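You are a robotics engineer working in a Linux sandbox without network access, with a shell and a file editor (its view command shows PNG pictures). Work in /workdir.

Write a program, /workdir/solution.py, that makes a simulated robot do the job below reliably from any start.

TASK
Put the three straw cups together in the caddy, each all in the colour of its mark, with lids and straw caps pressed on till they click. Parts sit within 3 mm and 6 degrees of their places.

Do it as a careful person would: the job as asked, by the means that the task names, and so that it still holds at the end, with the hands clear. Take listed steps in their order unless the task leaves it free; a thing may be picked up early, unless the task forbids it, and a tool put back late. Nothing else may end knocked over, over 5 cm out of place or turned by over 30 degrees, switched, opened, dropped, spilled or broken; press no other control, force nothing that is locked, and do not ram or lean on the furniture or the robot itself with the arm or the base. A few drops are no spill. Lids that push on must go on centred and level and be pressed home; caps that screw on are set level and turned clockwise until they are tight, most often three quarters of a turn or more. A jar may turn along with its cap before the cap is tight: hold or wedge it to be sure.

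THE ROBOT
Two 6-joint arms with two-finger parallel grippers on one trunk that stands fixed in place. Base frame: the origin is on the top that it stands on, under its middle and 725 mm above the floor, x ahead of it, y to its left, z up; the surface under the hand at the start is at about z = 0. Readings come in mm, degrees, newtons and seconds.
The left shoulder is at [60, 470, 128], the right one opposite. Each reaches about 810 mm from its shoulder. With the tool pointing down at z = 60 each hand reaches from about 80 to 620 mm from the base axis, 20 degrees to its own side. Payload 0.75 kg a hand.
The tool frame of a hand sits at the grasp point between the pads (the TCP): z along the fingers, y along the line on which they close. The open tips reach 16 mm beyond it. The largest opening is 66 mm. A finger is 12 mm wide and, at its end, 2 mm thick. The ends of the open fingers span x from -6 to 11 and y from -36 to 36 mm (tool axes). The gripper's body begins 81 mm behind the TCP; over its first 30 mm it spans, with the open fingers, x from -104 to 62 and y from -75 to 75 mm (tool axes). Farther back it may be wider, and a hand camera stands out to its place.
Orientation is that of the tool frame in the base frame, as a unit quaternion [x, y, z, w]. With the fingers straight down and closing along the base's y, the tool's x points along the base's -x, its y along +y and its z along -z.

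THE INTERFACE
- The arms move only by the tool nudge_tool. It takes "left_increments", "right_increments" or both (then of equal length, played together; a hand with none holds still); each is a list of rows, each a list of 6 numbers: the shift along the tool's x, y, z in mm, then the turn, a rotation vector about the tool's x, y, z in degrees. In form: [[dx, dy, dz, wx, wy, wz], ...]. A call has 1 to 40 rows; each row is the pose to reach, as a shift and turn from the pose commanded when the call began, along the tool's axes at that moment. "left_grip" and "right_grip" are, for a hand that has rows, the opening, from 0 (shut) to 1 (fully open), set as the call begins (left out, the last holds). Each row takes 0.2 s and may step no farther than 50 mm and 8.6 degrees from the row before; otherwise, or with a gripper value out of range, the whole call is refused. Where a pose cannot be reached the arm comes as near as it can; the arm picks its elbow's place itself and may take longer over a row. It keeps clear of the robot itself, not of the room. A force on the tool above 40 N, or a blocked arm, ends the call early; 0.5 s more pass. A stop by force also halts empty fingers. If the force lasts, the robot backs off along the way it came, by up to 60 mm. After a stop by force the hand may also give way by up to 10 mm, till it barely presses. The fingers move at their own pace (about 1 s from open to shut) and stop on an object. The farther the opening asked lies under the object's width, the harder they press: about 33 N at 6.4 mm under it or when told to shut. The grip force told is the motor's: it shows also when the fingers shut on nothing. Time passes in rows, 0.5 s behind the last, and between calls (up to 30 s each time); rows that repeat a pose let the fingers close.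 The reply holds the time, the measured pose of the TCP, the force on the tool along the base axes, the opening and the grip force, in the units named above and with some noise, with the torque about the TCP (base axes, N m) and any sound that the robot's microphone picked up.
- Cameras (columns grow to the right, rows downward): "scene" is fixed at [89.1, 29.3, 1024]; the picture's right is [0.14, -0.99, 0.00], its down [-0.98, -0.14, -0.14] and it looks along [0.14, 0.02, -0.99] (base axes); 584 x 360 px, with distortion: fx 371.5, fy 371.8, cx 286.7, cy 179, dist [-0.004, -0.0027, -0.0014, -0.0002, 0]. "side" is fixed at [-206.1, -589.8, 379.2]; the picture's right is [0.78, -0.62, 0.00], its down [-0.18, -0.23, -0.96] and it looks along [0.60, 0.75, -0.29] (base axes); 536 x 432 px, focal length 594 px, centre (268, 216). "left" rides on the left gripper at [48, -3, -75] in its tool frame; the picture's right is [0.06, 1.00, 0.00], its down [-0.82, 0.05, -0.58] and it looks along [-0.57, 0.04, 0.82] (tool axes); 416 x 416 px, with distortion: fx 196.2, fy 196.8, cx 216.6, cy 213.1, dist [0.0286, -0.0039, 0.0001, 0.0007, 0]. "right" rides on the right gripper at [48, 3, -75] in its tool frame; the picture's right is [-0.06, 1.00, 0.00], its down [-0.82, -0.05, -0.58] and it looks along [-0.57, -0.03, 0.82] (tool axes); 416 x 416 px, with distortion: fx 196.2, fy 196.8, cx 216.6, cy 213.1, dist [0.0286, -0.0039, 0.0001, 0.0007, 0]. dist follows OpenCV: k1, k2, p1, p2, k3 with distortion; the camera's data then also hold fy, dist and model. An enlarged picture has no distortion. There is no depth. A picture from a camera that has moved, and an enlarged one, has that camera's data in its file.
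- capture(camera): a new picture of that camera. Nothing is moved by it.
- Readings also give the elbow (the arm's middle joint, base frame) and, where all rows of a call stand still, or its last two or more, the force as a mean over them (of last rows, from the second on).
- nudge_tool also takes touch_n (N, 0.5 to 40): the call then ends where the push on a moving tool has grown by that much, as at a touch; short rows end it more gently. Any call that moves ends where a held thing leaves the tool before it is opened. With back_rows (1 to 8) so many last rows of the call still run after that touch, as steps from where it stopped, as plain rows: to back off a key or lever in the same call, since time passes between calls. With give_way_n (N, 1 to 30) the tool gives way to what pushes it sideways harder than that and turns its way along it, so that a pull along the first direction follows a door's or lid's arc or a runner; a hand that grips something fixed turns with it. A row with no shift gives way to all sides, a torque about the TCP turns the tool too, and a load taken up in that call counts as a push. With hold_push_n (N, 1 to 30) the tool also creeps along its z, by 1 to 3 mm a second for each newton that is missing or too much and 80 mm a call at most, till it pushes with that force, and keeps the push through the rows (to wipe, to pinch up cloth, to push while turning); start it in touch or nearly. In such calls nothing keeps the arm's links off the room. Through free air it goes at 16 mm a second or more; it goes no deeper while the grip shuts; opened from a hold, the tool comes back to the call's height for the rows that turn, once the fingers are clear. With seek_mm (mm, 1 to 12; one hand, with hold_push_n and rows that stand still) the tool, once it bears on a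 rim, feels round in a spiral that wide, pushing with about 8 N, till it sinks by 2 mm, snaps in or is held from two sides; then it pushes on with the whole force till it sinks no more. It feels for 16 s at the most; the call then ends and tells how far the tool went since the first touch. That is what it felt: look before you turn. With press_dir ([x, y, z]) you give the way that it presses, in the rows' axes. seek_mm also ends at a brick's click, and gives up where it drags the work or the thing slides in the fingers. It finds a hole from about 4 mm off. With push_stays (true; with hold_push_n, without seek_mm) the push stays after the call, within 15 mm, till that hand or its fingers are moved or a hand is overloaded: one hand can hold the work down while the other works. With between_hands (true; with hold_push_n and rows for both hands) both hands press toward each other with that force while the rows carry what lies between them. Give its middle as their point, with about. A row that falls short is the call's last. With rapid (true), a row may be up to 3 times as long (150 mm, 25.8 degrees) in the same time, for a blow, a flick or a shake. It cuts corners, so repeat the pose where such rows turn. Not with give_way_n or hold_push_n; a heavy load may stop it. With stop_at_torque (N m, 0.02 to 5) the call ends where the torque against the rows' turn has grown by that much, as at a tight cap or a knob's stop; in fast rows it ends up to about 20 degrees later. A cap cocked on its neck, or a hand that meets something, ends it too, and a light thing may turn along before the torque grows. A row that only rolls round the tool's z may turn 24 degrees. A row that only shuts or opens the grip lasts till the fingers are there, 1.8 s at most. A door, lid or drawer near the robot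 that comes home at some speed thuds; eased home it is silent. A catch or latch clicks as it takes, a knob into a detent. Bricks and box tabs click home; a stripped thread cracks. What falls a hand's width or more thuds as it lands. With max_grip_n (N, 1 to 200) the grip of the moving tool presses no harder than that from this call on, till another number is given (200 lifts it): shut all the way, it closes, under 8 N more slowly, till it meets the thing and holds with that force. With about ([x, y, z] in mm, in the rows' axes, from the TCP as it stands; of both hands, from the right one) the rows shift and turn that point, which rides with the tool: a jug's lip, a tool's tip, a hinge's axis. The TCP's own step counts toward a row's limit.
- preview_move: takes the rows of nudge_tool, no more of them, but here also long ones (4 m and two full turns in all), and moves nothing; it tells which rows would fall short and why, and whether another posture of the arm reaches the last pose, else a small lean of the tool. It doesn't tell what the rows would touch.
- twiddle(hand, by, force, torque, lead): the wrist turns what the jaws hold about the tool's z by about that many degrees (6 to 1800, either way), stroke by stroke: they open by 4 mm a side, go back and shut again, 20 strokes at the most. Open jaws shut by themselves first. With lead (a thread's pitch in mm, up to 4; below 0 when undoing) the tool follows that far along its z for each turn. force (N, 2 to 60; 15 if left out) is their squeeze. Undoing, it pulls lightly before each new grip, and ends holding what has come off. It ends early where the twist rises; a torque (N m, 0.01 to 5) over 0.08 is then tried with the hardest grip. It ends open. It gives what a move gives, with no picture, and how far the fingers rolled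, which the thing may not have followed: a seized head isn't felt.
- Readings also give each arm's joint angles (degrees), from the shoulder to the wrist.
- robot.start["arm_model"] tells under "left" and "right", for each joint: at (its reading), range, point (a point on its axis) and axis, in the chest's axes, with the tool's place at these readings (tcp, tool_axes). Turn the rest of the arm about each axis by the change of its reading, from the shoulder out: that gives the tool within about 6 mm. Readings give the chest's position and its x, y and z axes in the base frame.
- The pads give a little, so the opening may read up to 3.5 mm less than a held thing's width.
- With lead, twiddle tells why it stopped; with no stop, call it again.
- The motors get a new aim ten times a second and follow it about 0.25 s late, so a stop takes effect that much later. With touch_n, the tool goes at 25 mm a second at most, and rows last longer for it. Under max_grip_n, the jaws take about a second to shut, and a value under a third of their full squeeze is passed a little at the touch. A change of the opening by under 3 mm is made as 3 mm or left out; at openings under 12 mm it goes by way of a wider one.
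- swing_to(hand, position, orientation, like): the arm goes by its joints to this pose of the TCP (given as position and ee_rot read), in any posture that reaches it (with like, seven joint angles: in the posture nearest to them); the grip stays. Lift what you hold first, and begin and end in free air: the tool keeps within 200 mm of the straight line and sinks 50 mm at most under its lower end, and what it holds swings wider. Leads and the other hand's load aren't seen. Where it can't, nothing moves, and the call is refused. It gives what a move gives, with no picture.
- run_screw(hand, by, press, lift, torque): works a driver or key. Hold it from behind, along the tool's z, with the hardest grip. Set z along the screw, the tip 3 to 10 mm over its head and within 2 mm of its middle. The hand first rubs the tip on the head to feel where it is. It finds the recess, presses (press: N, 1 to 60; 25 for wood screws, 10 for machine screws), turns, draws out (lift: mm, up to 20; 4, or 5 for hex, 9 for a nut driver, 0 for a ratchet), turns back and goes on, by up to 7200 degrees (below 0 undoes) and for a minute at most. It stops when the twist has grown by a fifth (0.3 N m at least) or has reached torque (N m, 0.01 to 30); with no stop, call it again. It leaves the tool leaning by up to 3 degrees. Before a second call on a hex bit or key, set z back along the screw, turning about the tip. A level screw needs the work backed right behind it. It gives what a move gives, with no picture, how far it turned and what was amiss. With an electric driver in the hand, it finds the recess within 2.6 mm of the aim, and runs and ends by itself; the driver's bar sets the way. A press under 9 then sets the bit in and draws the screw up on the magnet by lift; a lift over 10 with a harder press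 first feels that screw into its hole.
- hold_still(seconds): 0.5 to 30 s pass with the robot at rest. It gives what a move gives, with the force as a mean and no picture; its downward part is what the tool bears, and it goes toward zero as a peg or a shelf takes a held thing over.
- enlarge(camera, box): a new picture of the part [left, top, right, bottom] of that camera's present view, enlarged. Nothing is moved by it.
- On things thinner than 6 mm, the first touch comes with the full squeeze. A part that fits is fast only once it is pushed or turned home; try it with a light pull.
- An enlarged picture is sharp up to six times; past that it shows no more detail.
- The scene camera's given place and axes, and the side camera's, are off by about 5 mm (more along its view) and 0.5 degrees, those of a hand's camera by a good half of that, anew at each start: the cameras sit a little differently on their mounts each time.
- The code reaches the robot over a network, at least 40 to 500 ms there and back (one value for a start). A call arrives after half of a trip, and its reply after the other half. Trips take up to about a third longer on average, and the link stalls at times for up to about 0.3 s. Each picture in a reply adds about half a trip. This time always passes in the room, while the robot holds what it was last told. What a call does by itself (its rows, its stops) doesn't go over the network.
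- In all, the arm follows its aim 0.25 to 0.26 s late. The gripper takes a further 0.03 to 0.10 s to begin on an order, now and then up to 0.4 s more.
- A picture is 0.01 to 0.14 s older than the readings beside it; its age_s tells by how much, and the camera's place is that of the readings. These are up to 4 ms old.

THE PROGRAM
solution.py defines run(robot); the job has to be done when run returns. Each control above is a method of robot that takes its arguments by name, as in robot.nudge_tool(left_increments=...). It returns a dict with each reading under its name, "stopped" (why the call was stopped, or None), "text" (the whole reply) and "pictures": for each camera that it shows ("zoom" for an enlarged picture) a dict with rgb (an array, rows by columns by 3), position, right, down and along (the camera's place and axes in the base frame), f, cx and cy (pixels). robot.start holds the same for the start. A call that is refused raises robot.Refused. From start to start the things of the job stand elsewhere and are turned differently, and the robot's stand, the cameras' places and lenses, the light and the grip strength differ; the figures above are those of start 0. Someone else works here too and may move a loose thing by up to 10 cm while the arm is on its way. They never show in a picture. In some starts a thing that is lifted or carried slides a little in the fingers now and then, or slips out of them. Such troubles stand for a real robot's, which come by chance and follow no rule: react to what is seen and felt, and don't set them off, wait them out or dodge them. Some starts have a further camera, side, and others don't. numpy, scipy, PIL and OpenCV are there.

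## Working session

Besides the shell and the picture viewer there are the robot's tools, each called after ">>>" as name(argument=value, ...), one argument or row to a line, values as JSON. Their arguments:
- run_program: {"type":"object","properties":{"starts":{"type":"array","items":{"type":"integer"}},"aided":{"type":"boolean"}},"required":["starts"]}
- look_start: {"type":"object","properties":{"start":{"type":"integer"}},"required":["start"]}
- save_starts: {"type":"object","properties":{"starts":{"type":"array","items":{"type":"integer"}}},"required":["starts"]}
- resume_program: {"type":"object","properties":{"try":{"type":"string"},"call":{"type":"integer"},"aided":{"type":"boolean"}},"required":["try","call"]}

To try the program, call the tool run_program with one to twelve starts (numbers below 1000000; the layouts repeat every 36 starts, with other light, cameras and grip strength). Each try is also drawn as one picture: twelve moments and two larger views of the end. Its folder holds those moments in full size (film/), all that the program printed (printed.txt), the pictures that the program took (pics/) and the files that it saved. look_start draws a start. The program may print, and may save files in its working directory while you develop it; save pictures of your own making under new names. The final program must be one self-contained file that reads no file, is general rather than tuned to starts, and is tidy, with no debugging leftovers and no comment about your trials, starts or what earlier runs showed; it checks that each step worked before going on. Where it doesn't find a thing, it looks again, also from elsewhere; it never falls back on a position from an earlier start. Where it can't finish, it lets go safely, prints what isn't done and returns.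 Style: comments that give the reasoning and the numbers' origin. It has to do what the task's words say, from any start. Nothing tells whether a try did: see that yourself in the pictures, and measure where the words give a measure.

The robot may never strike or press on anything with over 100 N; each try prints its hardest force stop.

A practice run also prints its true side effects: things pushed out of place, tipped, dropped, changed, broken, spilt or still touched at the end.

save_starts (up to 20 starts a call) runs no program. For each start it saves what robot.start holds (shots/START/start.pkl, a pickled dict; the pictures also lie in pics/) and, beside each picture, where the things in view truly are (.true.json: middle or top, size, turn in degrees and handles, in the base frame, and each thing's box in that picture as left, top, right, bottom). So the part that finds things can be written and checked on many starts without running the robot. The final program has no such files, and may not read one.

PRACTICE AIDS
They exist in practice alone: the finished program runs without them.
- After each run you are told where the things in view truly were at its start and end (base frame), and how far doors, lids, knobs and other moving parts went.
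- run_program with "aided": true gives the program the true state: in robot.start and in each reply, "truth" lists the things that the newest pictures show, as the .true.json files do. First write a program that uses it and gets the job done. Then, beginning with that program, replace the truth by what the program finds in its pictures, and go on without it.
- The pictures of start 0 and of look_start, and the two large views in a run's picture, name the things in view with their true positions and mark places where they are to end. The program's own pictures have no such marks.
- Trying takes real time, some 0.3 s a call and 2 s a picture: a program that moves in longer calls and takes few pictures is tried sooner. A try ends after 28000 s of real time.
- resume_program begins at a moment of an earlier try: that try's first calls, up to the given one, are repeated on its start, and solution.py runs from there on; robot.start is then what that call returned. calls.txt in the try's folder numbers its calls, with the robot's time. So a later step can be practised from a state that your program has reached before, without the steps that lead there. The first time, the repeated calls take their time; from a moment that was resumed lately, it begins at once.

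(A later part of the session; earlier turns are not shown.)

```bash
cd /workdir; cat runs/011_start9/dbg.txt | grep -v '^view\|  views' | cut -c1-200
```

```text
caddy          [401.05  85.25  16.08] match 0.94 seen 3529 err [ 1.05 -1.75  0.08]
green beaker   [260.43 210.87  43.64] match 0.82 seen 651 err [ 0.43 -1.13 -0.36]
purple beaker  [362.91 296.3   43.67] match 0.87 seen 691 err [ 1.91 -0.7  -0.33]
yellow beaker  [ 61.34 104.5   43.84] match 0.92 seen 617 err [-0.66 -1.5  -0.16]
green lid      [227.59 -11.58  10.56] match 0.73 seen 529 err [ 0.59 -1.58 -0.44]
purple lid     [187.04  80.93  10.52] match 0.78 seen 654 err [ 0.04 -1.07 -0.48]
yellow lid     [166.01 340.09  10.52] match 0.70 seen 402 err [ 1.01  0.09 -0.48]
green straw    [ 448.15 -192.96   74.97] match 0.85 seen 442 err [ 0.15 -3.96 -0.03]
purple straw   [ 348.69 -178.04   75.01] match 0.75 seen 361 err [-0.31 -3.04  0.01]
yellow straw   [ 398.38 -185.51   75.03] match 0.79 seen 463 err [ 0.38 -3.51  0.03]
green cap      [ 169.07 -108.89    8.43] match 0.90 seen 418 err [-0.93 -1.89 -0.57] yaw err -1
purple cap     [459.99 -93.08   8.5 ] match 0.69 seen 855 err [ 0.99 -2.08 -0.5 ] yaw err 1
yellow cap     [253.79 -93.81   8.4 ] match 0.77 seen 401 err [-0.21 -2.81 -0.6 ] yaw err -2
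holder         [ 398.4  -185.38   16.  ] match 0.00 seen 0 err [ 0.4  -3.38 -0.  ]
leaflets [(array([479., 150.]), 0), (array([ 507., -438.]), -2), (array([0., 0.]), 0)]
left [-1.04  0.18 -0.34  3.9   0.06  2.  ] [1.48 1.48 0.92] [-0.09 -0.09  0.09] [-1.33  0.92 -3.26] [ 0.08 -0.11 -0.14]
right [ 0.22  0.12 -0.48 -1.1   1.27  1.96] [ 2.57 -1.1   0.82] [-0.15 -0.1   0.02] [-0.32  0.41  2.36] [0.08 0.13 0.19]
scene [-3.72 -3.24  6.14] [ 0.3   0.27 -0.49]
== survey call 54 t 174.9 cpu 16 wall 188
  bring green beaker left 1.00 15
    sight green beaker 0.77 1.00 [ 0.04 -0.48  1.42]
      settle [ 4.09 -0.21 -7.34] [-0.23 -0.08  0.26]
      settle [-0.86 -0.35  1.41] [-0.15 -0.22 -0.28]
      settle [ 0.2  -0.81  1.41] [-0.61 -0.02 -0.23]
      settle [-0.29  0.15  0.9 ] [-0.66 -0.02 -0.24]
      settle [-0.57  0.07  0.32] [-0.65 -0.46 -0.25]
      settle [ 0.25  0.28 -3.  ] [-0.21 -0.25  0.  ]
      settle [ 0.27 -0.09  1.12] [-0.33 -0.24  0.12]
      settle [-0.34 -1.85  1.11] [-0.74 -0.04 -0.4 ]
      settle [ 0.37 -0.47  0.96] [-0.69 -0.14  0.02]
      settle [-1.06 -0.15 -0.36] [-0.35 -0.23 -0.45]
      settle [0.62 0.14 0.77] [-0.98 -0.51 -0.27]
    sight green beaker 0.67 1.00 [-0.13  0.07  0.23]
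      settle [0.61 0.09 1.  ] [-0.91 -0.43 -0.27]
      settle [-0.02  1.47 -0.93] [-0.14 -0.02  0.08]
      settle [-0.25 -0.45  0.15] [0.12 0.09 0.05]
    gripped 57.60
    in hand green beaker 0.66 58 1.00 [-0.25  0.32  0.24  0.12  0.37 -0.02] None
    watch 0.06 ((45 12 45 290))
    in hand green beaker 0.74 122 0.93 [ 0.21 -0.03 -0.54 -0.2  -0.35 -0.04] (0.72 146 [-0.52  0.04  0.61])
      settle [-1.36 -0.39 -9.18] [ 0.3   0.57 -0.07]
      settle [-1.11  2.04 -2.67] [ 0.17  0.31 -0.15]
      settle [-0.64  0.15  0.65] [-0.26 -0.08 -0.11]
    in hand green beaker 0.77 127 0.90 [-0.2  -0.09  0.07  0.04  0.14  0.02] (0.73 127 [-0.06  0.19  0.27])
    offset (0.41 26.49 0.01)
      lower 22 [ 1.72 -0.63  1.69] [-0.15 -0.6  -0.14] [ 3.9  -4.33  5.54]
      lower 16 [0.54 0.04 0.73] [-0.15 -0.21  0.07] [ 2.67 -2.56  5.65]
      lower 8 [0.19 0.18 0.79] [ 0.08 -0.24 -0.22] [ 1.7  -2.93  5.92]
      lower 2 [-1.39 -0.44 -0.33] [-0.06  0.31  0.02] [ 2.25 -3.04  9.29]
      lower -0.50 [-1.48  0.   -2.72] [-0.01  0.41 -0.19] [ 2.03 -1.4  10.69]
    in hand green beaker 0.76 79 0.92 [ 0.08  0.02  0.33  0.07 -0.42  0.02] (0.69 99 [ 0.35 -0.37 -0.32])
    entered 2.22 (1.29 2.73 0.01)
    seated 0.82 (0.97 2.81 0.01)
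== green beaker call 99 t 256.4 cpu 18 wall 320
  bring green lid left 1.00 0
    sight green lid 0.94 1.00 [-0.17  0.27  0.98]
      settle [-0.56 -3.16 -8.6 ] [-0.24  0.11 -0.08]
      settle [0.71 0.84 0.05] [-0.18 -0.16 -0.17]
      settle [-0.29  0.72  0.22] [-0.25  0.11 -0.08]
      settle [-0.09  2.2  -4.95] [ 0.14 -0.06  0.28]
      settle [ 0.26 -0.3   0.69] [ 0.01  0.02 -0.21]
    sight green lid 0.93 1.00 [-0.05 -0.02  0.45]
      settle [ 0.42 -0.3   1.14] [-0.02  0.43 -0.21]
      settle [ 0.64 -0.49  2.72] [-0.21  0.26 -0.25]
      settle [1.45 0.31 0.27] [-0.19 -0.46  0.33]
    gripped 17.40
    in hand green lid 0.56 27 1.00 [-0.4   0.29  0.88  0.18  0.55 -0.04] None
    watch 0.07 ((15 12 45 210))
    in hand green lid 0.49 54 0.87 [ 0.25  0.06 -1.34 -0.4  -0.54  0.06] (0.75 72 [-0.22 -0.    0.07])
      settle [-1.15  0.21 -9.54] [0.11 0.28 0.17]
      settle [ 1.12  1.63 -4.85] [ 0.42 -0.02 -0.17]
      settle [-1.11  0.57  0.93] [ 0.06  0.05 -0.16]
      settle [-0.84  0.14 -0.74] [-0.22 -0.22  0.13]
      settle [-0.12  0.93 -0.45] [-0.24 -0.24  0.18]
      settle [ 0.89 -0.27  0.55] [-0.51 -0.62 -0.1 ]
    in hand green lid 0.50 44 0.87 [ 0.37 -0.06 -0.4  -0.04 -3.24 -0.05] (0.79 62 [ 0.14  0.01 -0.45])
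    offset (0.04 12.22 0.05)
      lower 8 [2.02 0.59 1.24] [0.07 0.08 0.06] [-14.57  12.36  -4.67]
      lower 4 [-2.6   0.34  0.02] [0.08 0.06 0.06] [-14.23  11.32  -2.08]
    in hand green lid 0.54 43 0.87 [-0.42  0.07  1.12 -0.46  4.61 -0.07] (0.65 53 [ 0.69 -0.03  0.62])
    entered None (0.60 4.47 0.07)
   >> 137 339.10 nudge_tool ['heard: snap']
      press 6 [-1.61  1.6  -3.29] [ 0.52 -0.29 -0.01] [ 7.8  -7.36 19.89] 17.30
      press 12 [-1.45  1.37 -3.26] [ 0.6   0.02 -0.09] [-0.31  0.6  19.07] 17.30
      press 18 [-1.15  1.21 -2.93] [ 0.44  0.1  -0.28] [ 3.32 -1.96 23.96] 17.30
      press 24 [-0.63  1.24 -2.34] [ 0.46  0.01 -0.25] [ 4.36 -3.22 27.1 ] 17.30
      press 29 [-0.51  0.92 -1.27] [ 0.41 -0.09 -0.35] [-3.56  3.27 25.  ] 17.30
    seated 0.75 (0.32 1.90 0.03)
== green lid call 147 t 352.9 cpu 23 wall 408
  bring green straw right 1.22 65
    sight green straw 0.93 1.00 [-0.08  2.09  1.26]
      settle [-0.02 16.2   2.39] [-0.12 -1.13  0.11]
      settle [0.45 4.07 1.93] [ 0.08 -0.46 -0.17]
      settle [-0.45 -0.17  1.34] [ 0.06 -0.27  0.1 ]
      settle [-0.77 -0.56 -0.15] [-0.1  -0.02 -0.14]
      settle [-0.5   0.68  0.5 ] [-0.18 -0.16 -0.22]
      settle [ 0.3  -2.25 -0.6 ] [-0.77 -0.08 -0.27]
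      settle [ 1.11 -1.52  0.61] [-0.42 -0.27 -0.38]
      settle [ 0.81 -0.31  0.79] [-0.53 -0.16 -0.45]
      settle [ 1.29 -0.08  0.79] [-0.4  -0.56 -0.48]
      settle [0.19 0.22 1.21] [ 0.02 -0.43 -0.4 ]
    sight green straw 0.92 0.98 [ 0.01 -1.42  0.55]
      settle [-1.21  0.14 -0.78] [-1.    0.1  -0.54]
      settle [-1.85  0.93  1.63] [-0.05 -0.07 -0.16]
      settle [ 0.36  0.78 -0.85] [ 0.18 -0.16  0.26]
    gripped 6.70
    in hand green straw 0.83 20 1.00 [-0.13 -0.07  2.   -0.69 -0.36  0.08] None
    watch 0.79 ((345 12 15 210))
    in hand green straw 0.87 45 1.00 [-0.72  1.94 -0.4   1.42  0.26  0.02] (0.90 55 [-2.66  1.39 -0.49])
      settle [ -1.48  -2.33 -15.79] [-1.74 -0.04 -0.17]
      settle [-0.6  -2.38 -5.68] [-0.52  0.68 -0.21]
      settle [2.37 0.07 3.6 ] [ 0.22 -0.69  0.15]
      settle [2.01 0.29 3.51] [ 0.25 -0.59  0.18]
      settle [1.79 0.66 3.43] [ 0.35 -0.11 -0.3 ]
      settle [-2.91  2.29  6.42] [0.56 0.47 0.09]
    in hand green straw 0.86 50 1.00 [-0.1   0.52 -0.06  0.31  0.02  0.03] (0.92 56 [ 0.99  0.27 -0.49])
    offset (0.60 102.43 0.01)
      lower 97.50 [ 0.35 -0.83 -6.58] [-0.6   0.14 -0.01] [-11.47 -15.13  -2.55]
    in hand green straw 0.88 49 1.00 [-0.07 -0.75  0.03 -0.36  0.02  0.02] (0.92 56 [-0.04 -0.59  0.16])
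    entered 104.08 (0.97 104.17 0.01)
      lower 82 [ 0.46 -1.12 -5.86] [-0.31 -0.01 -0.27] [7.25 7.85 4.99]
    in hand green straw 0.90 45 1.00 [ 0.19 -0.41 -0.35  0.14 -0.1   0.  ] (0.88 49 [-0.43  1.06  0.21])
    down 87.86 (0.18 86.79 0.01)
    seated 0.23 (1.60 86.61 0.00)
== green straw call 198 t 453.4 cpu 24 wall 538
  bring green cap right 1.06 80
    sight green cap 0.96 1.00 [ 1.2   0.53 -0.32]
      settle [  0.38   1.35 -12.93] [-0.33  0.17 -0.2 ]
      settle [ 1.24  0.39 -0.42] [-0.03  0.2  -0.11]
      settle [ 1.75 -0.1   0.39] [-0.17  0.11 -0.22]
      settle [-0.24  1.2   0.99] [-0.03 -0.04 -0.07]
      settle [-0.73  0.18  0.9 ] [ 0.01 -0.09  0.19]
      settle [-0.18 -0.41  0.49] [0.28 0.02 0.21]
      settle [-1.27  0.12 -3.59] [ 0.12 -0.06  0.12]
      settle [0.05 0.59 0.23] [ 0.1  -0.09  0.12]
    sight green cap 0.96 1.00 [-0.05 -0.35  0.32]
      settle [-0.03  0.22  0.56] [ 0.08 -0.11 -0.07]
    gripped 16.00
    in hand green cap 0.85 47 1.00 [ 0.46 -0.43  0.67 -0.94 -1.14 -0.2 ] None
    watch 0.33 ((255 12 15 210))
    in hand green cap 0.74 82 1.00 [-1.91 -0.86 -0.21 -2.7   2.71 -0.01] (0.00 0 [0. 0. 0.])
Traceback (most recent call last):
  File "solution.py", line 1833, in run
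    st.bring(st.things[f'{c} {kind}']); checkpoint(st,f'{c} {kind}')
    ~~~~~~~~^^^^^^^^^^^^^^^^^^^^^^^^^^
  File "solution.py", line 1749, in bring
    self.fit_on(direct[1].arm)
    ~~~~~~~~~~~^^^^^^^^^^^^^^^
  File "solution.py", line 1663, in fit_on
    self.in_hand(arm, self.look_twice(arm, second, part), base)
    ~~~~~~~~~~~~^^^^^^^^^^^^^^^^^^^^^^^^^^^^^^^^^^^^^^^^^^^^^^^
  File "solution.py", line 1590, in in_hand
    raise Trouble(f"the {base.name} is not where it was")
<run_path>.Trouble: the green straw is not where it was
```

```bash
cd /workdir && wc -l src/*.py dev/*.py && cat build.sh && cat src/a_geom.py src/b_shapes.py
```

```text
    80 src/a_geom.py
    96 src/b_shapes.py
    47 src/b_things.py
   191 src/c_view.py
    68 src/d_chain.py
   179 src/e_arm.py
   417 src/f_world.py
   168 src/g_plan.py
   143 src/h_survey.py
    86 src/i_planner.py
   254 src/j_hands.py
    20 src/k_job.py
    44 dev/base.py
    18 dev/cstat.py
    77 dev/dbg.py
    27 dev/e1.py
    27 dev/e2.py
    33 dev/e3.py
     8 dev/e4.py
    25 dev/e5.py
    10 dev/e6.py
    29 dev/lib.py
    14 dev/mont.py
    46 dev/off.py
    10 dev/ov.py
    31 dev/shapes0.py
     9 dev/t1.py
    12 dev/t10.py
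     9 dev/t11.py
     9 dev/t12.py
    12 dev/t13.py
    10 dev/t14.py
    25 dev/t15.py
    10 dev/t16.py
    23 dev/t17.py
    17 dev/t18.py
    49 dev/t2.py
    51 dev/t3.py
     6 dev/t4.py
    38 dev/t5.py
    30 dev/t6.py
    15 dev/t7.py
    20 dev/t8.py
    18 dev/t9.py
     7 dev/truth.py
  2518 total
#!/bin/sh
cd /workdir; cat src/*.py "$@" > solution.py; python3 -m py_compile solution.py
import collections
import itertools

import cv2
import numpy as np
from scipy.spatial import ConvexHull, cKDTree
from scipy.spatial.transform import Rotation

COLOURS = ("green", "purple", "yellow")
SIDES = ("left", "right")
UP = np.array([0.0, 0.0, 1.0])
DEG = np.pi / 180


# ---------------------------------------------------------------- poses
# A pose is a 4 x 4 matrix in the base frame; lengths are mm, angles radians.

def unit(v):
    v = np.asarray(v, float)
    return v / np.maximum(np.linalg.norm(v, axis=-1, keepdims=True), 1e-12)


def rot(vector):
    return cv2.Rodrigues(np.array(vector, float))[0]


def rotvec(R):
    return Rotation.from_matrix(R).as_rotvec()


def pose(p=(0, 0, 0), R=None):
    T = np.eye(4)
    T[:3, 3] = p
    if R is not None:
        T[:3, :3] = R
    return T


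def inv(T):
    return pose(-T[:3, :3].T @ T[:3, 3], T[:3, :3].T)


def apply(T, X):
    return np.asarray(X, float) @ T[:3, :3].T + T[:3, 3]


def moved(T, step):
    """T shifted by step[:3] and turned about its own origin by step[3:] (base axes)."""
    return pose(T[:3, 3] + step[:3], rot(step[3:]) @ T[:3, :3])


def shifted(T, by):
    return pose(T[:3, 3] + by, T[:3, :3])


def gap(T, goal):
    """The step that moves T to goal."""
    return np.r_[goal[:3, 3] - T[:3, 3], rotvec(goal[:3, :3] @ T[:3, :3].T)]


def turn_between(a, b):
    """The least rotation (as a vector) that lays direction a on direction b."""
    c = np.cross(a, b)
    if np.linalg.norm(c) < 1e-9 and np.dot(a, b) < 0:
        return np.pi * unit(np.cross(a, [0.36, 0.48, 0.8]))
    return unit(c) * np.arctan2(np.linalg.norm(c), np.dot(a, b))


def along(p, axis):
    """Pose of a round part at p whose own z lies along axis."""
    return pose(p, rot(turn_between(UP, unit(axis))))


def heading(angle):
    return np.array([np.cos(angle), np.sin(angle), 0.0])


def tool_axes(yaw, pitch=0.0, lean=0.0):
    """Fingers down with the camera looking toward yaw; pitch raises them that way, lean to the side."""
    return rot(UP * yaw) @ np.diag([-1.0, 1.0, -1.0]) @ rot([0, -pitch, 0]) @ rot([lean, 0, 0])


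# ---------------------------------------------------------------- shapes

class Solid:
    """A union of convex pieces, for lines of sight and clearances."""

    def __init__(self, clouds):
        self.clouds = [np.asarray(c, float) for c in clouds]
        self.planes = [np.unique(ConvexHull(c).equations.round(5), axis=0) for c in self.clouds]
        self.corners = np.vstack(self.clouds)
        self.middle = (self.corners.min(0) + self.corners.max(0)) / 2
        self.radius = np.linalg.norm(self.corners - self.middle, axis=1).max()

    def distance(self, X):
        """Distance of points from the surface, below 0 inside (a lower bound beside corners)."""
        return np.min([(X @ p[:, :3].T + p[:, 3]).max(-1) for p in self.planes], axis=0)

    def hit(self, eye, rays, margin=0.0):
        """The multiple of each ray at which it enters the shape grown by margin, or infinity."""
        first = np.full(len(rays), np.inf)
        near = np.linalg.norm(np.cross(unit(rays), self.middle - eye), axis=1) < self.radius + 2 * margin
        for p in self.planes if near.any() else ():
            slope = rays[near] @ p[:, :3].T
            t = -(p[:, :3] @ eye + p[:, 3] - margin) / np.where(np.abs(slope) < 1e-9, 1e-9, slope)
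            enter = np.where(slope <= -1e-9, t, 0).max(1)
            leave = np.where(slope > -1e-9, t, np.inf).min(1)
            first[near] = np.where(enter < leave, np.minimum(first[near], enter), first[near])
        return first


def ring(r, z, n=24, centre=(0, 0)):
    a = np.arange(n) * 2 * np.pi / n
    return np.c_[centre[0] + r * np.cos(a), centre[1] + r * np.sin(a), np.full(n, float(z))]


def box(xs, ys, zs):
    return np.array(list(itertools.product(xs, ys, zs)), float)


def line(a, b, outward, n):
    """Edge samples from a to b: points, their direction and a direction that leads outward."""
    a, b = np.array(a, float), np.array(b, float)
    X = a + (np.arange(n)[:, None] + 1.0) / (n + 1) * (b - a)
    return X, np.tile(unit(b - a), (n, 1)), np.tile(np.array(outward, float), (n, 1))


def circle(r, z, n, centre=(0, 0)):
    out = ring(1, 0, n)
    return ring(r, z, n, centre), np.cross(UP, out), out


def joined(samples):
    return tuple(np.vstack(part) for part in zip(*samples))


def rectangle(xs, ys, z, spacing):
    nx, ny = (int(abs(v[1] - v[0]) / spacing) for v in (xs, ys))
    return joined([line((xs[0], y, z), (xs[1], y, z), (0, s, 0), nx) for y, s in zip(ys, (-1, 1))]
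                  + [line((x, ys[0], z), (x, ys[1], z), (s, 0, 0), ny) for x, s in zip(xs, (-1, 1))])


class Round(Solid):
    """A turned part, from convex profiles of (radius, height); bores are (radius, height, facing)."""

    def __init__(self, profiles, bores, core):
        super().__init__([np.vstack([ring(r, z) for r, z in p]) for p in profiles])
        self.profiles, self.bores = profiles, bores
        self.core = np.vstack([ring(r, z, 6 if r else 1) for r, z in core])      # points well inside the outline
        self.length = max(z for p in profiles for _, z in p)

    def edges(self, eye, colour):
        """The outline as seen from eye (in the part's axes), and the dark mouth of a bore."""
        samples, out = [], ring(1, 0, 48)
        reach, bearing = np.hypot(eye[0], eye[1]) + 1e-9, np.arctan2(eye[1], eye[0])
        for profile in self.profiles:
            faces = [(np.tile(-UP, (48, 1)), np.full(48, eye[2] < profile[0][1]))]
            for (r0, z0), (r1, z1) in zip(profile, profile[1:]):
                slope = (r1 - r0) / (z1 - z0)
                limit = (r0 + slope * (eye[2] - z0)) / reach
                faces.append((unit(out - slope * UP), out @ eye > limit * reach))
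                if abs(limit) < 1:
                    for a in (bearing + np.arccos(limit), bearing - np.arccos(limit)):
                        h = heading(a)
                        n = int(np.clip(np.hypot(z1 - z0, r1 - r0) / self.radius * 14, 1, 26))
                        samples.append(line(h * r0 + UP * z0, h * r1 + UP * z1, h - slope * UP, n))
            faces.append((np.tile(UP, (48, 1)), np.full(48, eye[2] > profile[-1][1])))
            for (r, z), (n0, seen0), (n1, seen1) in zip(profile, faces, faces[1:]):
                keep = (seen0 != seen1) & (np.arange(48) % (1 if r > 0.25 * self.radius else 3) == 0)
                X, tangent, _ = circle(r, z, 48)
                samples.append((X[keep], tangent[keep], (n0 + n1)[keep]))
        found = [(colour, True, joined(samples))]
        for r, z, facing in self.bores:
            if facing * (eye[2] - z) > 0.9 * reach:      # else the chamfer hides it
                found.append(("dark", False, circle(r, z, 20)))
        return found
```

```bash
cd /workdir && cat src/b_things.py src/d_chain.py src/e_arm.py
```

```text
# Sizes of the parts, measured in enlarged pictures. A round part's z leads from its foot to its top.
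BEAKER = Round([[(25.5, 0), (26.1, 2), (29.25, 87.5)]], [], [(20, 30), (22, 55), (24, 80)])
LID = Round([[(22.3, 0), (27.3, 7), (27.3, 9)], [(29.75, 9), (29.75, 11.3), (29, 12)], [(9, 12), (9, 21)]],
            [(4.45, 18.6, 1)], [(16, 11), (24, 11)])
STRAW = Round([[(4, 0), (4, 140)], [(4.1, 125), (7, 128), (7, 130)]], [(2.8, 140, 1)],
              [(0, z) for z in range(8, 130, 10)])
CAP = Round([[(8.5, 0), (8.5, 15), (5.6, 20)]], [(4.3, 1.6, -1)], [(4, 8), (4, 14)])
SHAPES = {"beaker": BEAKER, "lid": LID, "straw": STRAW, "cap": CAP}
HOLDER = Solid([box((-75, 75), (-25, 25), (0, 32))])
STRAW_IN_HOLDER, HOLDER_PITCH = 5.0, 50.0       # height of a straw's foot, distance between the holes
BEAKER_FLOOR = 2.0
WELL_PITCH, WELL_Y, WELL_FLOOR, CADDY_TOP, MARK_Y = 82.0, 6.0, 8.0, 32.0, -39.7


class Caddy(Solid):
    """The white block: three wells along its x, each with a coloured mark at the -y edge."""

    def __init__(self, marks):
        super().__init__([box((-125, 125), (-49, 49), (0, CADDY_TOP))])
        self.marks = marks

    def edges(self, eye, colour):
        X, tangent, outward = rectangle((-125.2, 125.2), (-49.2, 49.2), CADDY_TOP, 6)
        plain = (X[:, 1] > -49) | (np.abs((X[:, 0] + WELL_PITCH / 2) % WELL_PITCH - WELL_PITCH / 2) > 23)
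        found = [("white", False, (X[plain], tangent[plain], outward[plain]))]
        for x, mark in zip((-WELL_PITCH, 0, WELL_PITCH), self.marks):
            X, tangent, outward = rectangle((x - 19.9, x + 19.9), (-49, -30.4), CADDY_TOP, 4)
            inner = X[:, 1] > -48
            found.append((mark, False, (X[inner], tangent[inner], outward[inner])))
            found.append(("grey", False, circle(27.3, CADDY_TOP - 2, 30, (x, WELL_Y))))
        return found


# The leaflets are A3 sheets that lean back on a prop; the origin is the middle of the front foot.
LEAFLET = Solid([np.vstack([box((0, 193), (-210, 210), (0,)), box((134,), (-210, 210), (265,))])])
CLUTTER = 38.0      # height of the food on a slate
MAST = Solid([np.vstack([ring(50, 0), ring(50, 50), ring(35, 100)]), np.vstack([ring(28, 100), ring(28, 700)])])
PLINTH = Solid([np.vstack([ring(110, 0), ring(110, 20), ring(70, 80), ring(55, 160)])])

# The hand in tool axes, from the given spans and from pictures of it. A finger's y starts at its pad.
FINGERS = {s: Solid([np.vstack([box((-6.5, 6.5), (0, 2.5 * s), (16,)), box((-25, 34), (0, 31 * s), (-40, -55)),
                                box((-20, 20), (0, 31 * s), (-78,))])]) for s in (1, -1)}
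PALM = Solid([box((-27, 27), (-76, 76), (-108, -75)), box((27, 63), (-12, 12), (-95, -64)),
              box((-32, 32), (-32, 32), (-228, -108)), box((-114, -32), (-26, 26), (-150, -97))])
LINK = Solid([np.vstack([ring(45, -20, 8), ring(45, 300, 8)])])


# ---------------------------------------------------------------- kinematics

JOINTS = [0, 1, 3, 4, 5, 6]     # the third of the seven readings is no joint


def wrapped(angle):
    return (angle + np.pi) % (2 * np.pi) - np.pi


class Chain:
    """An arm as its readings tell it: waist, shoulder, elbow and a wrist whose three axes meet."""

    def __init__(self, model, chest):
        self.limits = np.array(model["range"])[JOINTS] * DEG
        self.points = np.array(model["point"])[JOINTS] + chest
        self.axes = unit(np.array(model["axis"])[JOINTS])
        u, _, vt = np.linalg.svd(np.array(model["tool_axes"]).T)
        self.tool = pose(np.array(model["tcp"]) + chest, u @ vt)
        # From here on the model holds at all joints 0, where forearm and tool are in line.
        self.tool, self.points, self.axes = self.frames(-np.array(model["at"])[JOINTS] * DEG)
        self.hand_length = np.linalg.norm(self.tool[:3, 3] - self.points[4])

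    def frames(self, q):
        """The tool's pose, and a point on each joint's axis with its direction."""
        R, p = np.eye(3), np.zeros(3)
        points, axes = np.empty((6, 3)), np.empty((6, 3))
        for j in range(6):
            points[j], axes[j] = R @ self.points[j] + p, R @ self.axes[j]
            R = R @ rot(self.axes[j] * q[j])
            p = points[j] - R @ self.points[j]
        return pose(p, R) @ self.tool, points, axes

    def forward(self, q):
        return self.frames(q)[0]

    def jacobian(self, q):
        T, points, axes = self.frames(q)
        return np.vstack([np.cross(axes, T[:3, 3] - points).T, axes.T])

    def inverse(self, T):
        """Joint angles with the elbow up and the wrist bent forward, or None out of range."""
        def angle(a, b, axis):
            a, b = a - axis * (a @ axis), b - axis * (b @ axis)
            return np.arctan2(np.cross(a, b) @ axis, a @ b)

        shoulder, elbow, wrist, axes = self.points[1], self.points[2], self.points[4], self.axes
        aim = T[:3, 3] - self.hand_length * T[:3, 2] - shoulder
        upper, fore = elbow - shoulder, wrist - elbow
        cosine = (aim @ aim - upper @ upper - fore @ fore) / 2 / np.linalg.norm(upper) / np.linalg.norm(fore)
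        if abs(cosine) > 0.995:
            return None
        q = np.zeros(6)
        q[0] = angle(np.cross(axes[1], UP) * np.sign(axes[1, 1]), aim, axes[0])
        q[2] = np.sign(axes[2, 1]) * np.arccos(cosine) - angle(upper, fore, axes[2])
        R = rot(axes[0] * q[0])
        q[1] = angle(upper + rot(axes[2] * q[2]) @ fore, R.T @ aim, axes[1])
        R = (R @ rot(axes[1] * q[1]) @ rot(axes[2] * q[2])).T @ T[:3, :3] @ self.tool[:3, :3].T
        pointing = R @ self.tool[:3, 2]
        q[4] = np.arccos(np.clip(pointing @ self.tool[:3, 2], -1, 1))
        q[3] = angle(rot(axes[4] * q[4]) @ self.tool[:3, 2], pointing, axes[3])
        q[5] = rotvec((rot(axes[3] * q[3]) @ rot(axes[4] * q[4])).T @ R) @ axes[5]
        return q

    def margin(self, q):
        """Degrees to the nearest end of a joint, or to the straight wrist."""
        return min((q - self.limits[:, 0]).min(), (self.limits[:, 1] - q).min(), q[4] - 10 * DEG) / DEG


# ---------------------------------------------------------------- arms

# Measured by sweeping the joints: they yield by SOFT (rad per N m) and stick within +-PLAY of their aim.
SOFT = np.array([0.1, 0.18, 0.055, 0.55, 0.2, 0.5]) * DEG
GIVE = np.array([0.14, 0.17, 0.07, 0.85, 0.45, 1.0]) * DEG      # the same under a push on the fingers
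PLAY = np.array([0.13, 0.60, 0.36, 0.15, 0.21, 0.13]) * DEG
PLAY_PER_LOAD = np.array([0, 0.05, 0, 0, 0, 0]) * DEG
# What the readings may be off by: joint zeros, the seat of the arm, the seat of its camera.
ARM_DOUBT = np.r_[np.array([2, 1.5, 1.5, 4, 2, 2]) * DEG, [2.5] * 3, [0.6 * DEG] * 3, [3.5] * 3, [0.4 * DEG] * 3]
FULL_OPENING = 66.0


class Trouble(Exception):
    """A step did not work; the message says what was seen or felt."""


class Arm:
    """Moves one hand to true poses, allowing for calibration, sag and sticking joints."""

    def __init__(self, station, side):
        self.station, self.side = station, side
        start = station.robot.start
        self.chain = Chain(start["arm_model"][side], np.round(start["chest position"]))
        self.shoulder = self.chain.points[1]
        self.errors = np.zeros(18)
        self.slack = np.zeros(6)        # aim minus place of each joint, apart from the sag
        self.held, self.in_hand = None, None
        self.read(start)

    def read(self, reply):
        """Joint angles come rounded to 0.1 degrees; the tool's place refines them."""
        q = np.array(reply[self.side + "_joint angles"])[JOINTS] * DEG
        T = pose(reply[self.side + "_position"], Rotation.from_quat(reply[self.side + "_ee_rot"]).as_matrix())
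        noise = np.array([0.05] * 3 + [0.05 * DEG] * 3)
        A = np.vstack([np.eye(6) / (0.035 * DEG), self.chain.jacobian(q) / noise[:, None]])
        self.q = q + np.linalg.lstsq(A, np.r_[np.zeros(6), gap(self.chain.forward(q), T) / noise], rcond=None)[0]
        self.width = reply[self.side + "_gripper_width"]
        self.force = np.array(reply.get(self.side + "_mean force", reply[self.side + "_wrist_force"]))

    def seat(self):
        turn = rot(self.errors[9:12])
        return pose(self.errors[6:9] + self.shoulder - turn @ self.shoulder, turn)

    def pose_at(self, q):
        return self.seat() @ self.chain.forward(q + self.errors[:6])

    @property
    def pose(self):
        return self.pose_at(self.q)

    def solve(self, T, margin=2):
        q = self.chain.inverse(inv(self.seat()) @ T)
        if q is None or self.chain.margin(q - self.errors[:6]) < margin:
            return None
        return q - self.errors[:6]

    def camera(self, view):
        """True pose of this hand's camera in a view, and how it changes with each of the errors."""
        T, points, axes = self.chain.frames(view.q + self.errors[:6])
        T = (self.seat() @ T @ inv(self.chain.forward(view.q)) @ view.given
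             @ pose(self.errors[12:15], rot(self.errors[15:])))
        A = np.zeros((6, 18))
        A[:3, :6], A[3:, :6] = np.cross(axes, T[:3, 3] - points).T, axes.T
        A[:, 6:12] = carried_to(pose(self.shoulder), T)
        A[:3, 12:15] = A[3:, 15:] = T[:3, :3]
        return T, A

    def bodies(self, q=None, width=None):
        """Fingers, palm, forearm and upper arm, each with its pose."""
        T, points, _ = self.chain.frames((self.q if q is None else q) + self.errors[:6])
        T, points = self.seat() @ T, apply(self.seat(), points)
        half = (self.width if width is None else width) / 2
        return ([(FINGERS[s], T @ pose([0, s * half, 0])) for s in (1, -1)] + [(PALM, T)]
                + [(LINK, along(points[a], points[b] - points[a])) for a, b in ((2, 4), (1, 2))])

    def sag_and_play(self, q):
        T, points, axes = self.chain.frames(q)
        load = np.zeros(6)
        for kg, at, last in ((0.8, (points[1] + points[2]) / 2, 2), (0.75, 0.4 * points[2] + 0.6 * points[4], 3),
                             (0.9, points[4] + 80 * T[:3, 2], 5)):
            load[:last] += (axes * np.cross(at - points, UP)).sum(1)[:last] * kg * 9.81e-3
        return SOFT * load, PLAY + PLAY_PER_LOAD * np.abs(load)

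    @property
    def aim(self):
        return self.q + self.sag_and_play(self.q)[0] + self.slack

    def send(self, aims, touching=False, **options):
        """Plays joint aims as rows. In contact the aim may run ahead of a joint by more than its play."""
        back = inv(self.chain.forward(self.aim))
        for first in range(0, len(aims), 40):
            part = aims[first:first + 40]
            steps = [back @ self.chain.forward(aim) for aim in part]
            rows = [np.r_[D[:3, 3], rotvec(D[:3, :3]) / DEG].tolist() for D in steps]
            reply = self.station.call("nudge_tool", **{self.side + "_increments": rows}, **options)
            back = inv(self.chain.forward(part[-1]))
            if reply["stopped"]:
                break
        sag, play = self.sag_and_play(self.q)
        self.lead = -sag if reply["stopped"] else part[-1] - self.q - sag      # a stop resets the aim
        self.slack = self.lead if touching or reply["stopped"] else np.clip(self.lead, -play, play)
        return reply

    def follow(self, path, speed=45.0, rest=1, touching=False, **options):
        """Goes through joint places; speed is mm a row. Each joint's aim leads it by its play."""
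        aims, here, slack = [], self.q, self.slack
        aim = self.aim
        for q in path:
            sag, play = self.sag_and_play(q)
            slack = np.where(np.abs(q - here) > 0.015 * DEG, np.sign(q - here) * play, np.clip(slack, -play, play))
            here = q
            goal = q + sag + slack
            step = np.abs(self.chain.jacobian(q) @ (goal - aim))
            n = int(max(np.linalg.norm(step[:3]) / speed, np.linalg.norm(step[3:]) / (8 * DEG))) + 1
            aims += [aim + (goal - aim) * (k + 1) / n for k in range(n)]
            aim = goal
        reply = self.send(aims + [aim] * rest, touching, **options)
        if reply["stopped"]:
            raise Trouble(f"the {self.side} arm was stopped: {reply['stopped']}")
        return reply

    def straight(self, start, goal, spacing):
        """Joint places along a straight line between two poses, or None if it leaves the reach."""
        step = gap(start, goal)
        n = int(max(np.linalg.norm(step[:3]) / spacing, np.linalg.norm(step[3:]) / (5 * DEG))) + 1
        path = [self.solve(moved(start, step * (k + 1) / n), 0.5) for k in range(n)]
        if any(q is None for q in path) or np.abs(np.diff(path + path[-1:], axis=0)).max() > 40 * DEG:
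            return None
        return path

    def glide(self, goal, spacing=12.0, **options):
        path = self.straight(self.pose, goal, spacing)
        if path is None:
            raise Trouble(f"the {self.side} arm cannot reach along a line")
        return self.follow(path, **options)

    def miss(self, goal, point):
        """How far a point of the tool, and the tool's axes, are from where goal has them."""
        return gap(self.pose @ pose(point), goal @ pose(point))

    def correct(self, goal, point=(0, 0, 0), **options):
        """One small step to goal. Shoulder and elbow have much play, so a slight lean is preferred
        to turning them back."""
        J = carried_to(self.pose, self.pose @ pose(point)) @ self.chain.jacobian(self.q)
        weights = 1 / np.array([0.15] * 3 + [0.5 * DEG] * 3)
        miss = self.miss(goal, point) * weights
        best = None
        for still in ((), (1,), (2,), (1, 2)):
            used = np.array([j not in still for j in range(6)])
            A = J * weights[:, None] * used
            step = np.linalg.solve(A.T @ A + np.eye(6) / (3 * DEG) ** 2, A.T @ miss)
            cost = np.sum((A @ step - miss) ** 2) + (step * self.slack < 0) @ [0, 3.0, 1.0, 0, 0, 0]
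            if best is None or cost < best[0]:
                best = cost, step
        return self.follow([self.q + best[1]], rest=2, **options)

    def settle(self, goal, within=0.6, point=(0, 0, 0), tries=6):
        """Corrects till the point is within so many mm sideways, and 0.8 mm in height."""
        for _ in range(tries):
            miss = self.miss(goal, point)
            DBG('      settle', miss[:3], miss[3:] / DEG)
            if np.hypot(*miss[:2]) < within and abs(miss[2]) < 0.8 and np.linalg.norm(miss[3:]) < 1.5 * DEG:
                break
            self.correct(goal, point)

    def push(self, q, point, newtons, lean=np.zeros(6)):
        """Aims beyond q by as much as each joint gives under a force straight down on the point.
        Aiming lower along a line instead would push sideways by half as much again."""
        T = self.chain.forward(q)
        torque = (carried_to(T, T @ pose(point)) @ self.chain.jacobian(q))[2] * -newtons / 1000
        sag, play = self.sag_and_play(q)
        aim, start = q + sag + GIVE * torque + play * np.tanh(torque / 0.3) + lean, self.aim
        return self.send([start + (aim - start) * min(k / 3, 1) for k in range(1, 6)], True)

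    def grip(self, width, force=200, rows=1):
        return self.send([self.aim] * rows, True, **{self.side + "_grip": float(np.clip(width / FULL_OPENING, 0, 1))},
                         max_grip_n=force)
```

```bash
cd /workdir && cat src/c_view.py
```

```text
# ---------------------------------------------------------------- pictures

def ramp(x, zero, one):
    return np.clip((x - zero) / (one - zero), 0, 1)


class View:
    """One picture with the pose of its camera (x right, y down, z along the view)."""

    def __init__(self, picture, camera, wood=None):
        self.camera = camera
        self.rgb = picture["rgb"].astype(np.float32) / 255
        self.size = np.array(self.rgb.shape[1::-1])
        self.f = np.array([picture["f"], picture.get("fy", picture["f"])])
        # The given centre counts from the picture's edge, array indices from the first pixel's middle.
        self.centre = np.array([picture["cx"], picture["cy"]]) - 0.5
        self.dist = np.array(picture.get("dist", np.zeros(5)), float)
        u, _, vt = np.linalg.svd(np.c_[picture["right"], picture["down"], picture["along"]])
        self.given = pose(picture["position"], u @ vt)
        self.T = self.given
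        self.hsv = cv2.cvtColor(cv2.GaussianBlur(self.rgb, (0, 0), 0.8), cv2.COLOR_RGB2HSV)
        self.wood = wood or self.wood_tone()
        self.maps = {}

    def wood_tone(self):
        """Hue and saturation of the table top: they give this camera's colour cast."""
        h, s, v = self.hsv.reshape(-1, 3).T
        wood = (h > 22) & (h < 44) & (s > 0.3) & (s < 0.6) & (v > 0.35) & (v < 0.97)
        return (np.median(h[wood]), np.median(s[wood])) if wood.mean() > 0.03 else (33.0, 0.42)

    def map(self, name):
        """How much each pixel looks like the named colour, from 0 to 1."""
        if name not in self.maps:
            h, s, v = cv2.split(self.hsv)
            if name == "green":
                m = ramp(h, 62, 88) * ramp(h, 175, 155) * ramp(s, 0.08, 0.2) * ramp(s * v, 0.02, 0.06)
            elif name == "purple":
                m = ramp(h, 238, 254) * ramp(h, 335, 305) * ramp(s, 0.08, 0.2) * ramp(s * v, 0.02, 0.06)
            elif name == "yellow":
                # Against wood, yellow is greener in the light and more saturated in the shade.
                score = (h - self.wood[0]) / 12 + (s - self.wood[1]) / 0.45
                m = (ramp(score, 0.55, 1.15) * ramp(h, 76, 66) * ramp(h, self.wood[0] - 3, self.wood[0] + 2)
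                     * np.maximum(ramp(s, 0.25, 0.4), ramp(s, 0.06, 0.14) * ramp(v, 0.82, 0.92))
                     * ramp(s * v, 0.05, 0.1))
                m *= 1 - cv2.dilate(self.map("green"), np.ones((5, 5)))      # green blurred into wood is yellow
            elif name == "wood":
                m = (ramp(np.abs(h - self.wood[0]), 14, 9) * ramp(s, self.wood[1] - 0.17, self.wood[1] - 0.1)
                     * ramp(v, 0.15, 0.25))
            elif name == "white":
                m = v * (1 - s)
            elif name == "grey":
                m = 1 - v
            else:
                m = -0.5 * np.log(v + 0.04)
            self.maps[name] = m.astype(np.float32)
        return self.maps[name]

    def pixels(self, C):
        """Pixels of points given in the camera's axes."""
        xy = C[..., :2] / np.maximum(C[..., 2:], 1e-3)
        if self.dist.any():
            k1, k2, p1, p2, k3 = self.dist
            x, y = xy[..., 0], xy[..., 1]
            r2 = np.minimum(x * x + y * y, 4.0)
            xy = xy * (1 + r2 * (k1 + r2 * (k2 + r2 * k3)))[..., None] + np.stack(
                [2 * p1 * x * y + p2 * (r2 + 2 * x * x), p1 * (r2 + 2 * y * y) + 2 * p2 * x * y], -1)
        return xy * self.f + self.centre

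    def project(self, X):
        return self.pixels(apply(inv(self.T), X))

    def flat(self, uv):
        """Points at depth 1, in the camera's axes, that show at these pixels."""
        uv = np.asarray(uv, float)
        C = np.concatenate([(uv - self.centre) / self.f, np.ones(uv.shape[:-1] + (1,))], -1)
        for _ in range(5 if self.dist.any() else 0):
            C[..., :2] += (uv - self.pixels(C)) / self.f
        return C

    def rays(self, uv):
        return self.flat(uv) @ self.T[:3, :3].T

    def on_level(self, uv, z):
        rays = self.rays(uv)
        return self.T[:3, 3] + rays * ((z - self.T[2, 3]) / np.minimum(rays[..., 2:], -1e-3))

    def depth(self, X):
        return (np.asarray(X) - self.T[:3, 3]) @ self.T[:3, 2]

    def inside(self, uv, margin=0):
        return np.all((uv >= margin) & (uv <= self.size - 1 - margin), axis=-1)

    def sample(self, image, uv):
        uv = uv.astype(np.float32)
        return cv2.remap(image, uv[..., 0], uv[..., 1], cv2.INTER_LINEAR, borderMode=cv2.BORDER_REPLICATE)

    def find_edges(self, name, uv, normal, reach):
        """Where, along each outward normal, the named colour ends: offsets in pixels and weights."""
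        s = np.arange(-np.ceil(reach) - 4, np.ceil(reach) + 4.1, 0.5)
        points = uv[:, None] + s[None, :, None] * normal[:, None]
        total = np.cumsum(self.sample(self.map(name), points), axis=1)
        fall = (2 * total[:, 4:-4] - total[:, :-8] - total[:, 8:]) / 4       # 2 px in against 2 px out
        fall, at = fall[:, 4:-4], s[8:-8] + 0.25
        best = np.argmax(fall * (1 - 0.5 * (at / (reach + 1)) ** 2), axis=1)
        rows = np.arange(len(uv))
        strength = fall[rows, best] * (1 if name in COLOURS else 4)
        # The colour maps are not linear, so the edge is placed half way between the colours beside it.
        near = np.arange(-3, 3.1, 0.5)
        offset = at[best]
        for _ in range(2):
            rgb = self.sample(self.rgb, uv[:, None] + (offset[:, None] + near)[..., None] * normal[:, None])
            change = rgb[:, 1:3].mean(1) - rgb[:, -3:-1].mean(1)
            slope = np.maximum(np.einsum("nsc,nc->ns", rgb[:, :-1] - rgb[:, 1:], change), 0) ** 2
            offset = offset + slope @ (near[:-1] + 0.25) / (slope.sum(1) + 1e-12)
        found = uv + offset[:, None] * normal
        good = (np.abs(offset - at[best]) < 2.5) & self.inside(found, 3)
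        return offset, ramp(strength, 0.15, 0.5) * good


class Edges:
    """Points of a shape, each matched with the plane through the camera on which it was seen.

    reach is how far to look, in pixels; with 0 it tells what a picture would show, without one.
    """

    def __init__(self, view, shape, T, colour, reach, blockers=()):
        self.view = view
        to_part = inv(T) @ view.T
        to_camera = inv(to_part)
        eye = to_part[:3, 3]
        kept, self.expected = [], 0
        for name, outline, (X, tangent, outward) in shape.edges(eye, colour):
            C = apply(to_camera, X)
            uv = view.pixels(C)
            ok = (C[:, 2] > 15) & view.inside(uv, 4)
            if not ok.any():
                continue
            X, C, uv = X[ok], C[ok], uv[ok]
            t = unit(view.pixels(apply(to_camera, X + 0.05 * tangent[ok])) - uv)
            normal = np.c_[t[:, 1], -t[:, 0]]
            out = view.pixels(apply(to_camera, X + 0.05 * outward[ok])) - uv
            normal *= np.where((normal * out).sum(1) < 0, -1, 1)[:, None]
            ok = np.ones(len(X), bool)
            beside = view.flat(uv + 2 * normal) * C[:, 2:]
            if outline:
                ok &= np.isinf(shape.hit(eye, beside @ to_part[:3, :3].T))
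            for other, T_other, other_colour in blockers:
                M = inv(T_other) @ view.T
                for rays in (beside, view.flat(uv - 2 * normal) * C[:, 2:]):
                    ok &= other.hit(M[:3, 3], rays @ M[:3, :3].T) > (1e9 if other_colour == name else 0.995)
            if not ok.any():
                continue
            self.expected += ok.sum()
            X, uv, normal, t = X[ok], uv[ok], normal[ok], t[ok]
            offset, weight = view.find_edges(name, uv, normal, reach) if reach else (0 * ok[ok], 1.0 * ok[ok])
            found = uv + offset[:, None] * normal
            at = view.flat(found)
            plane = np.cross(at, view.flat(found + t))
            plane /= (plane * view.flat(found + normal)).sum(1)[:, None]     # so that it reads in pixels
            kept.append((X[weight > 0], plane[weight > 0], weight[weight > 0]))
        empty = (np.zeros((0, 3)), np.zeros((0, 3)), np.zeros(0))
        self.X, self.plane, self.weight = (np.concatenate(part) for part in zip(empty, *kept))

    def residuals(self, T_camera, T):
        """Misfits in pixels, their gradients for a shift of the points, and the points."""
        X = apply(T, self.X)
        C = apply(inv(T_camera), X)
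        r = (self.plane * C).sum(1) / C[:, 2]
        return r, (self.plane - r[:, None] * UP) / C[:, 2:] @ T_camera[:3, :3].T, X

    def normal_form(self, T_camera, T, scale):
        """Information and pull for a step of the part (see moved), with outliers weighted down."""
        r, gradient, X = self.residuals(T_camera, T)
        J = np.c_[gradient, np.cross(X - T[:3, 3], gradient)]
        w = self.weight / (1 + (r / scale) ** 2) ** 2
        # Neighbouring samples err alike: an outline counts as 25 readings of 0.5 px at most.
        w = w / max(1, len(w) / 25) / max(0.5, scale / 2) ** 2
        return J.T @ (J * w[:, None]), -J.T @ (w * r)

    def support(self, T_camera, T, tolerance):
        """How many samples lie on an edge."""
        return self.weight[np.abs(self.residuals(T_camera, T)[0]) < tolerance].sum()


def carried_to(T_from, T_to):
    """The matrix that tells a step about one origin as a step about another."""
    A = np.eye(6)
    A[:3, 3:] = np.cross(np.eye(3), T_to[:3, 3] - T_from[:3, 3]).T
    return A
```

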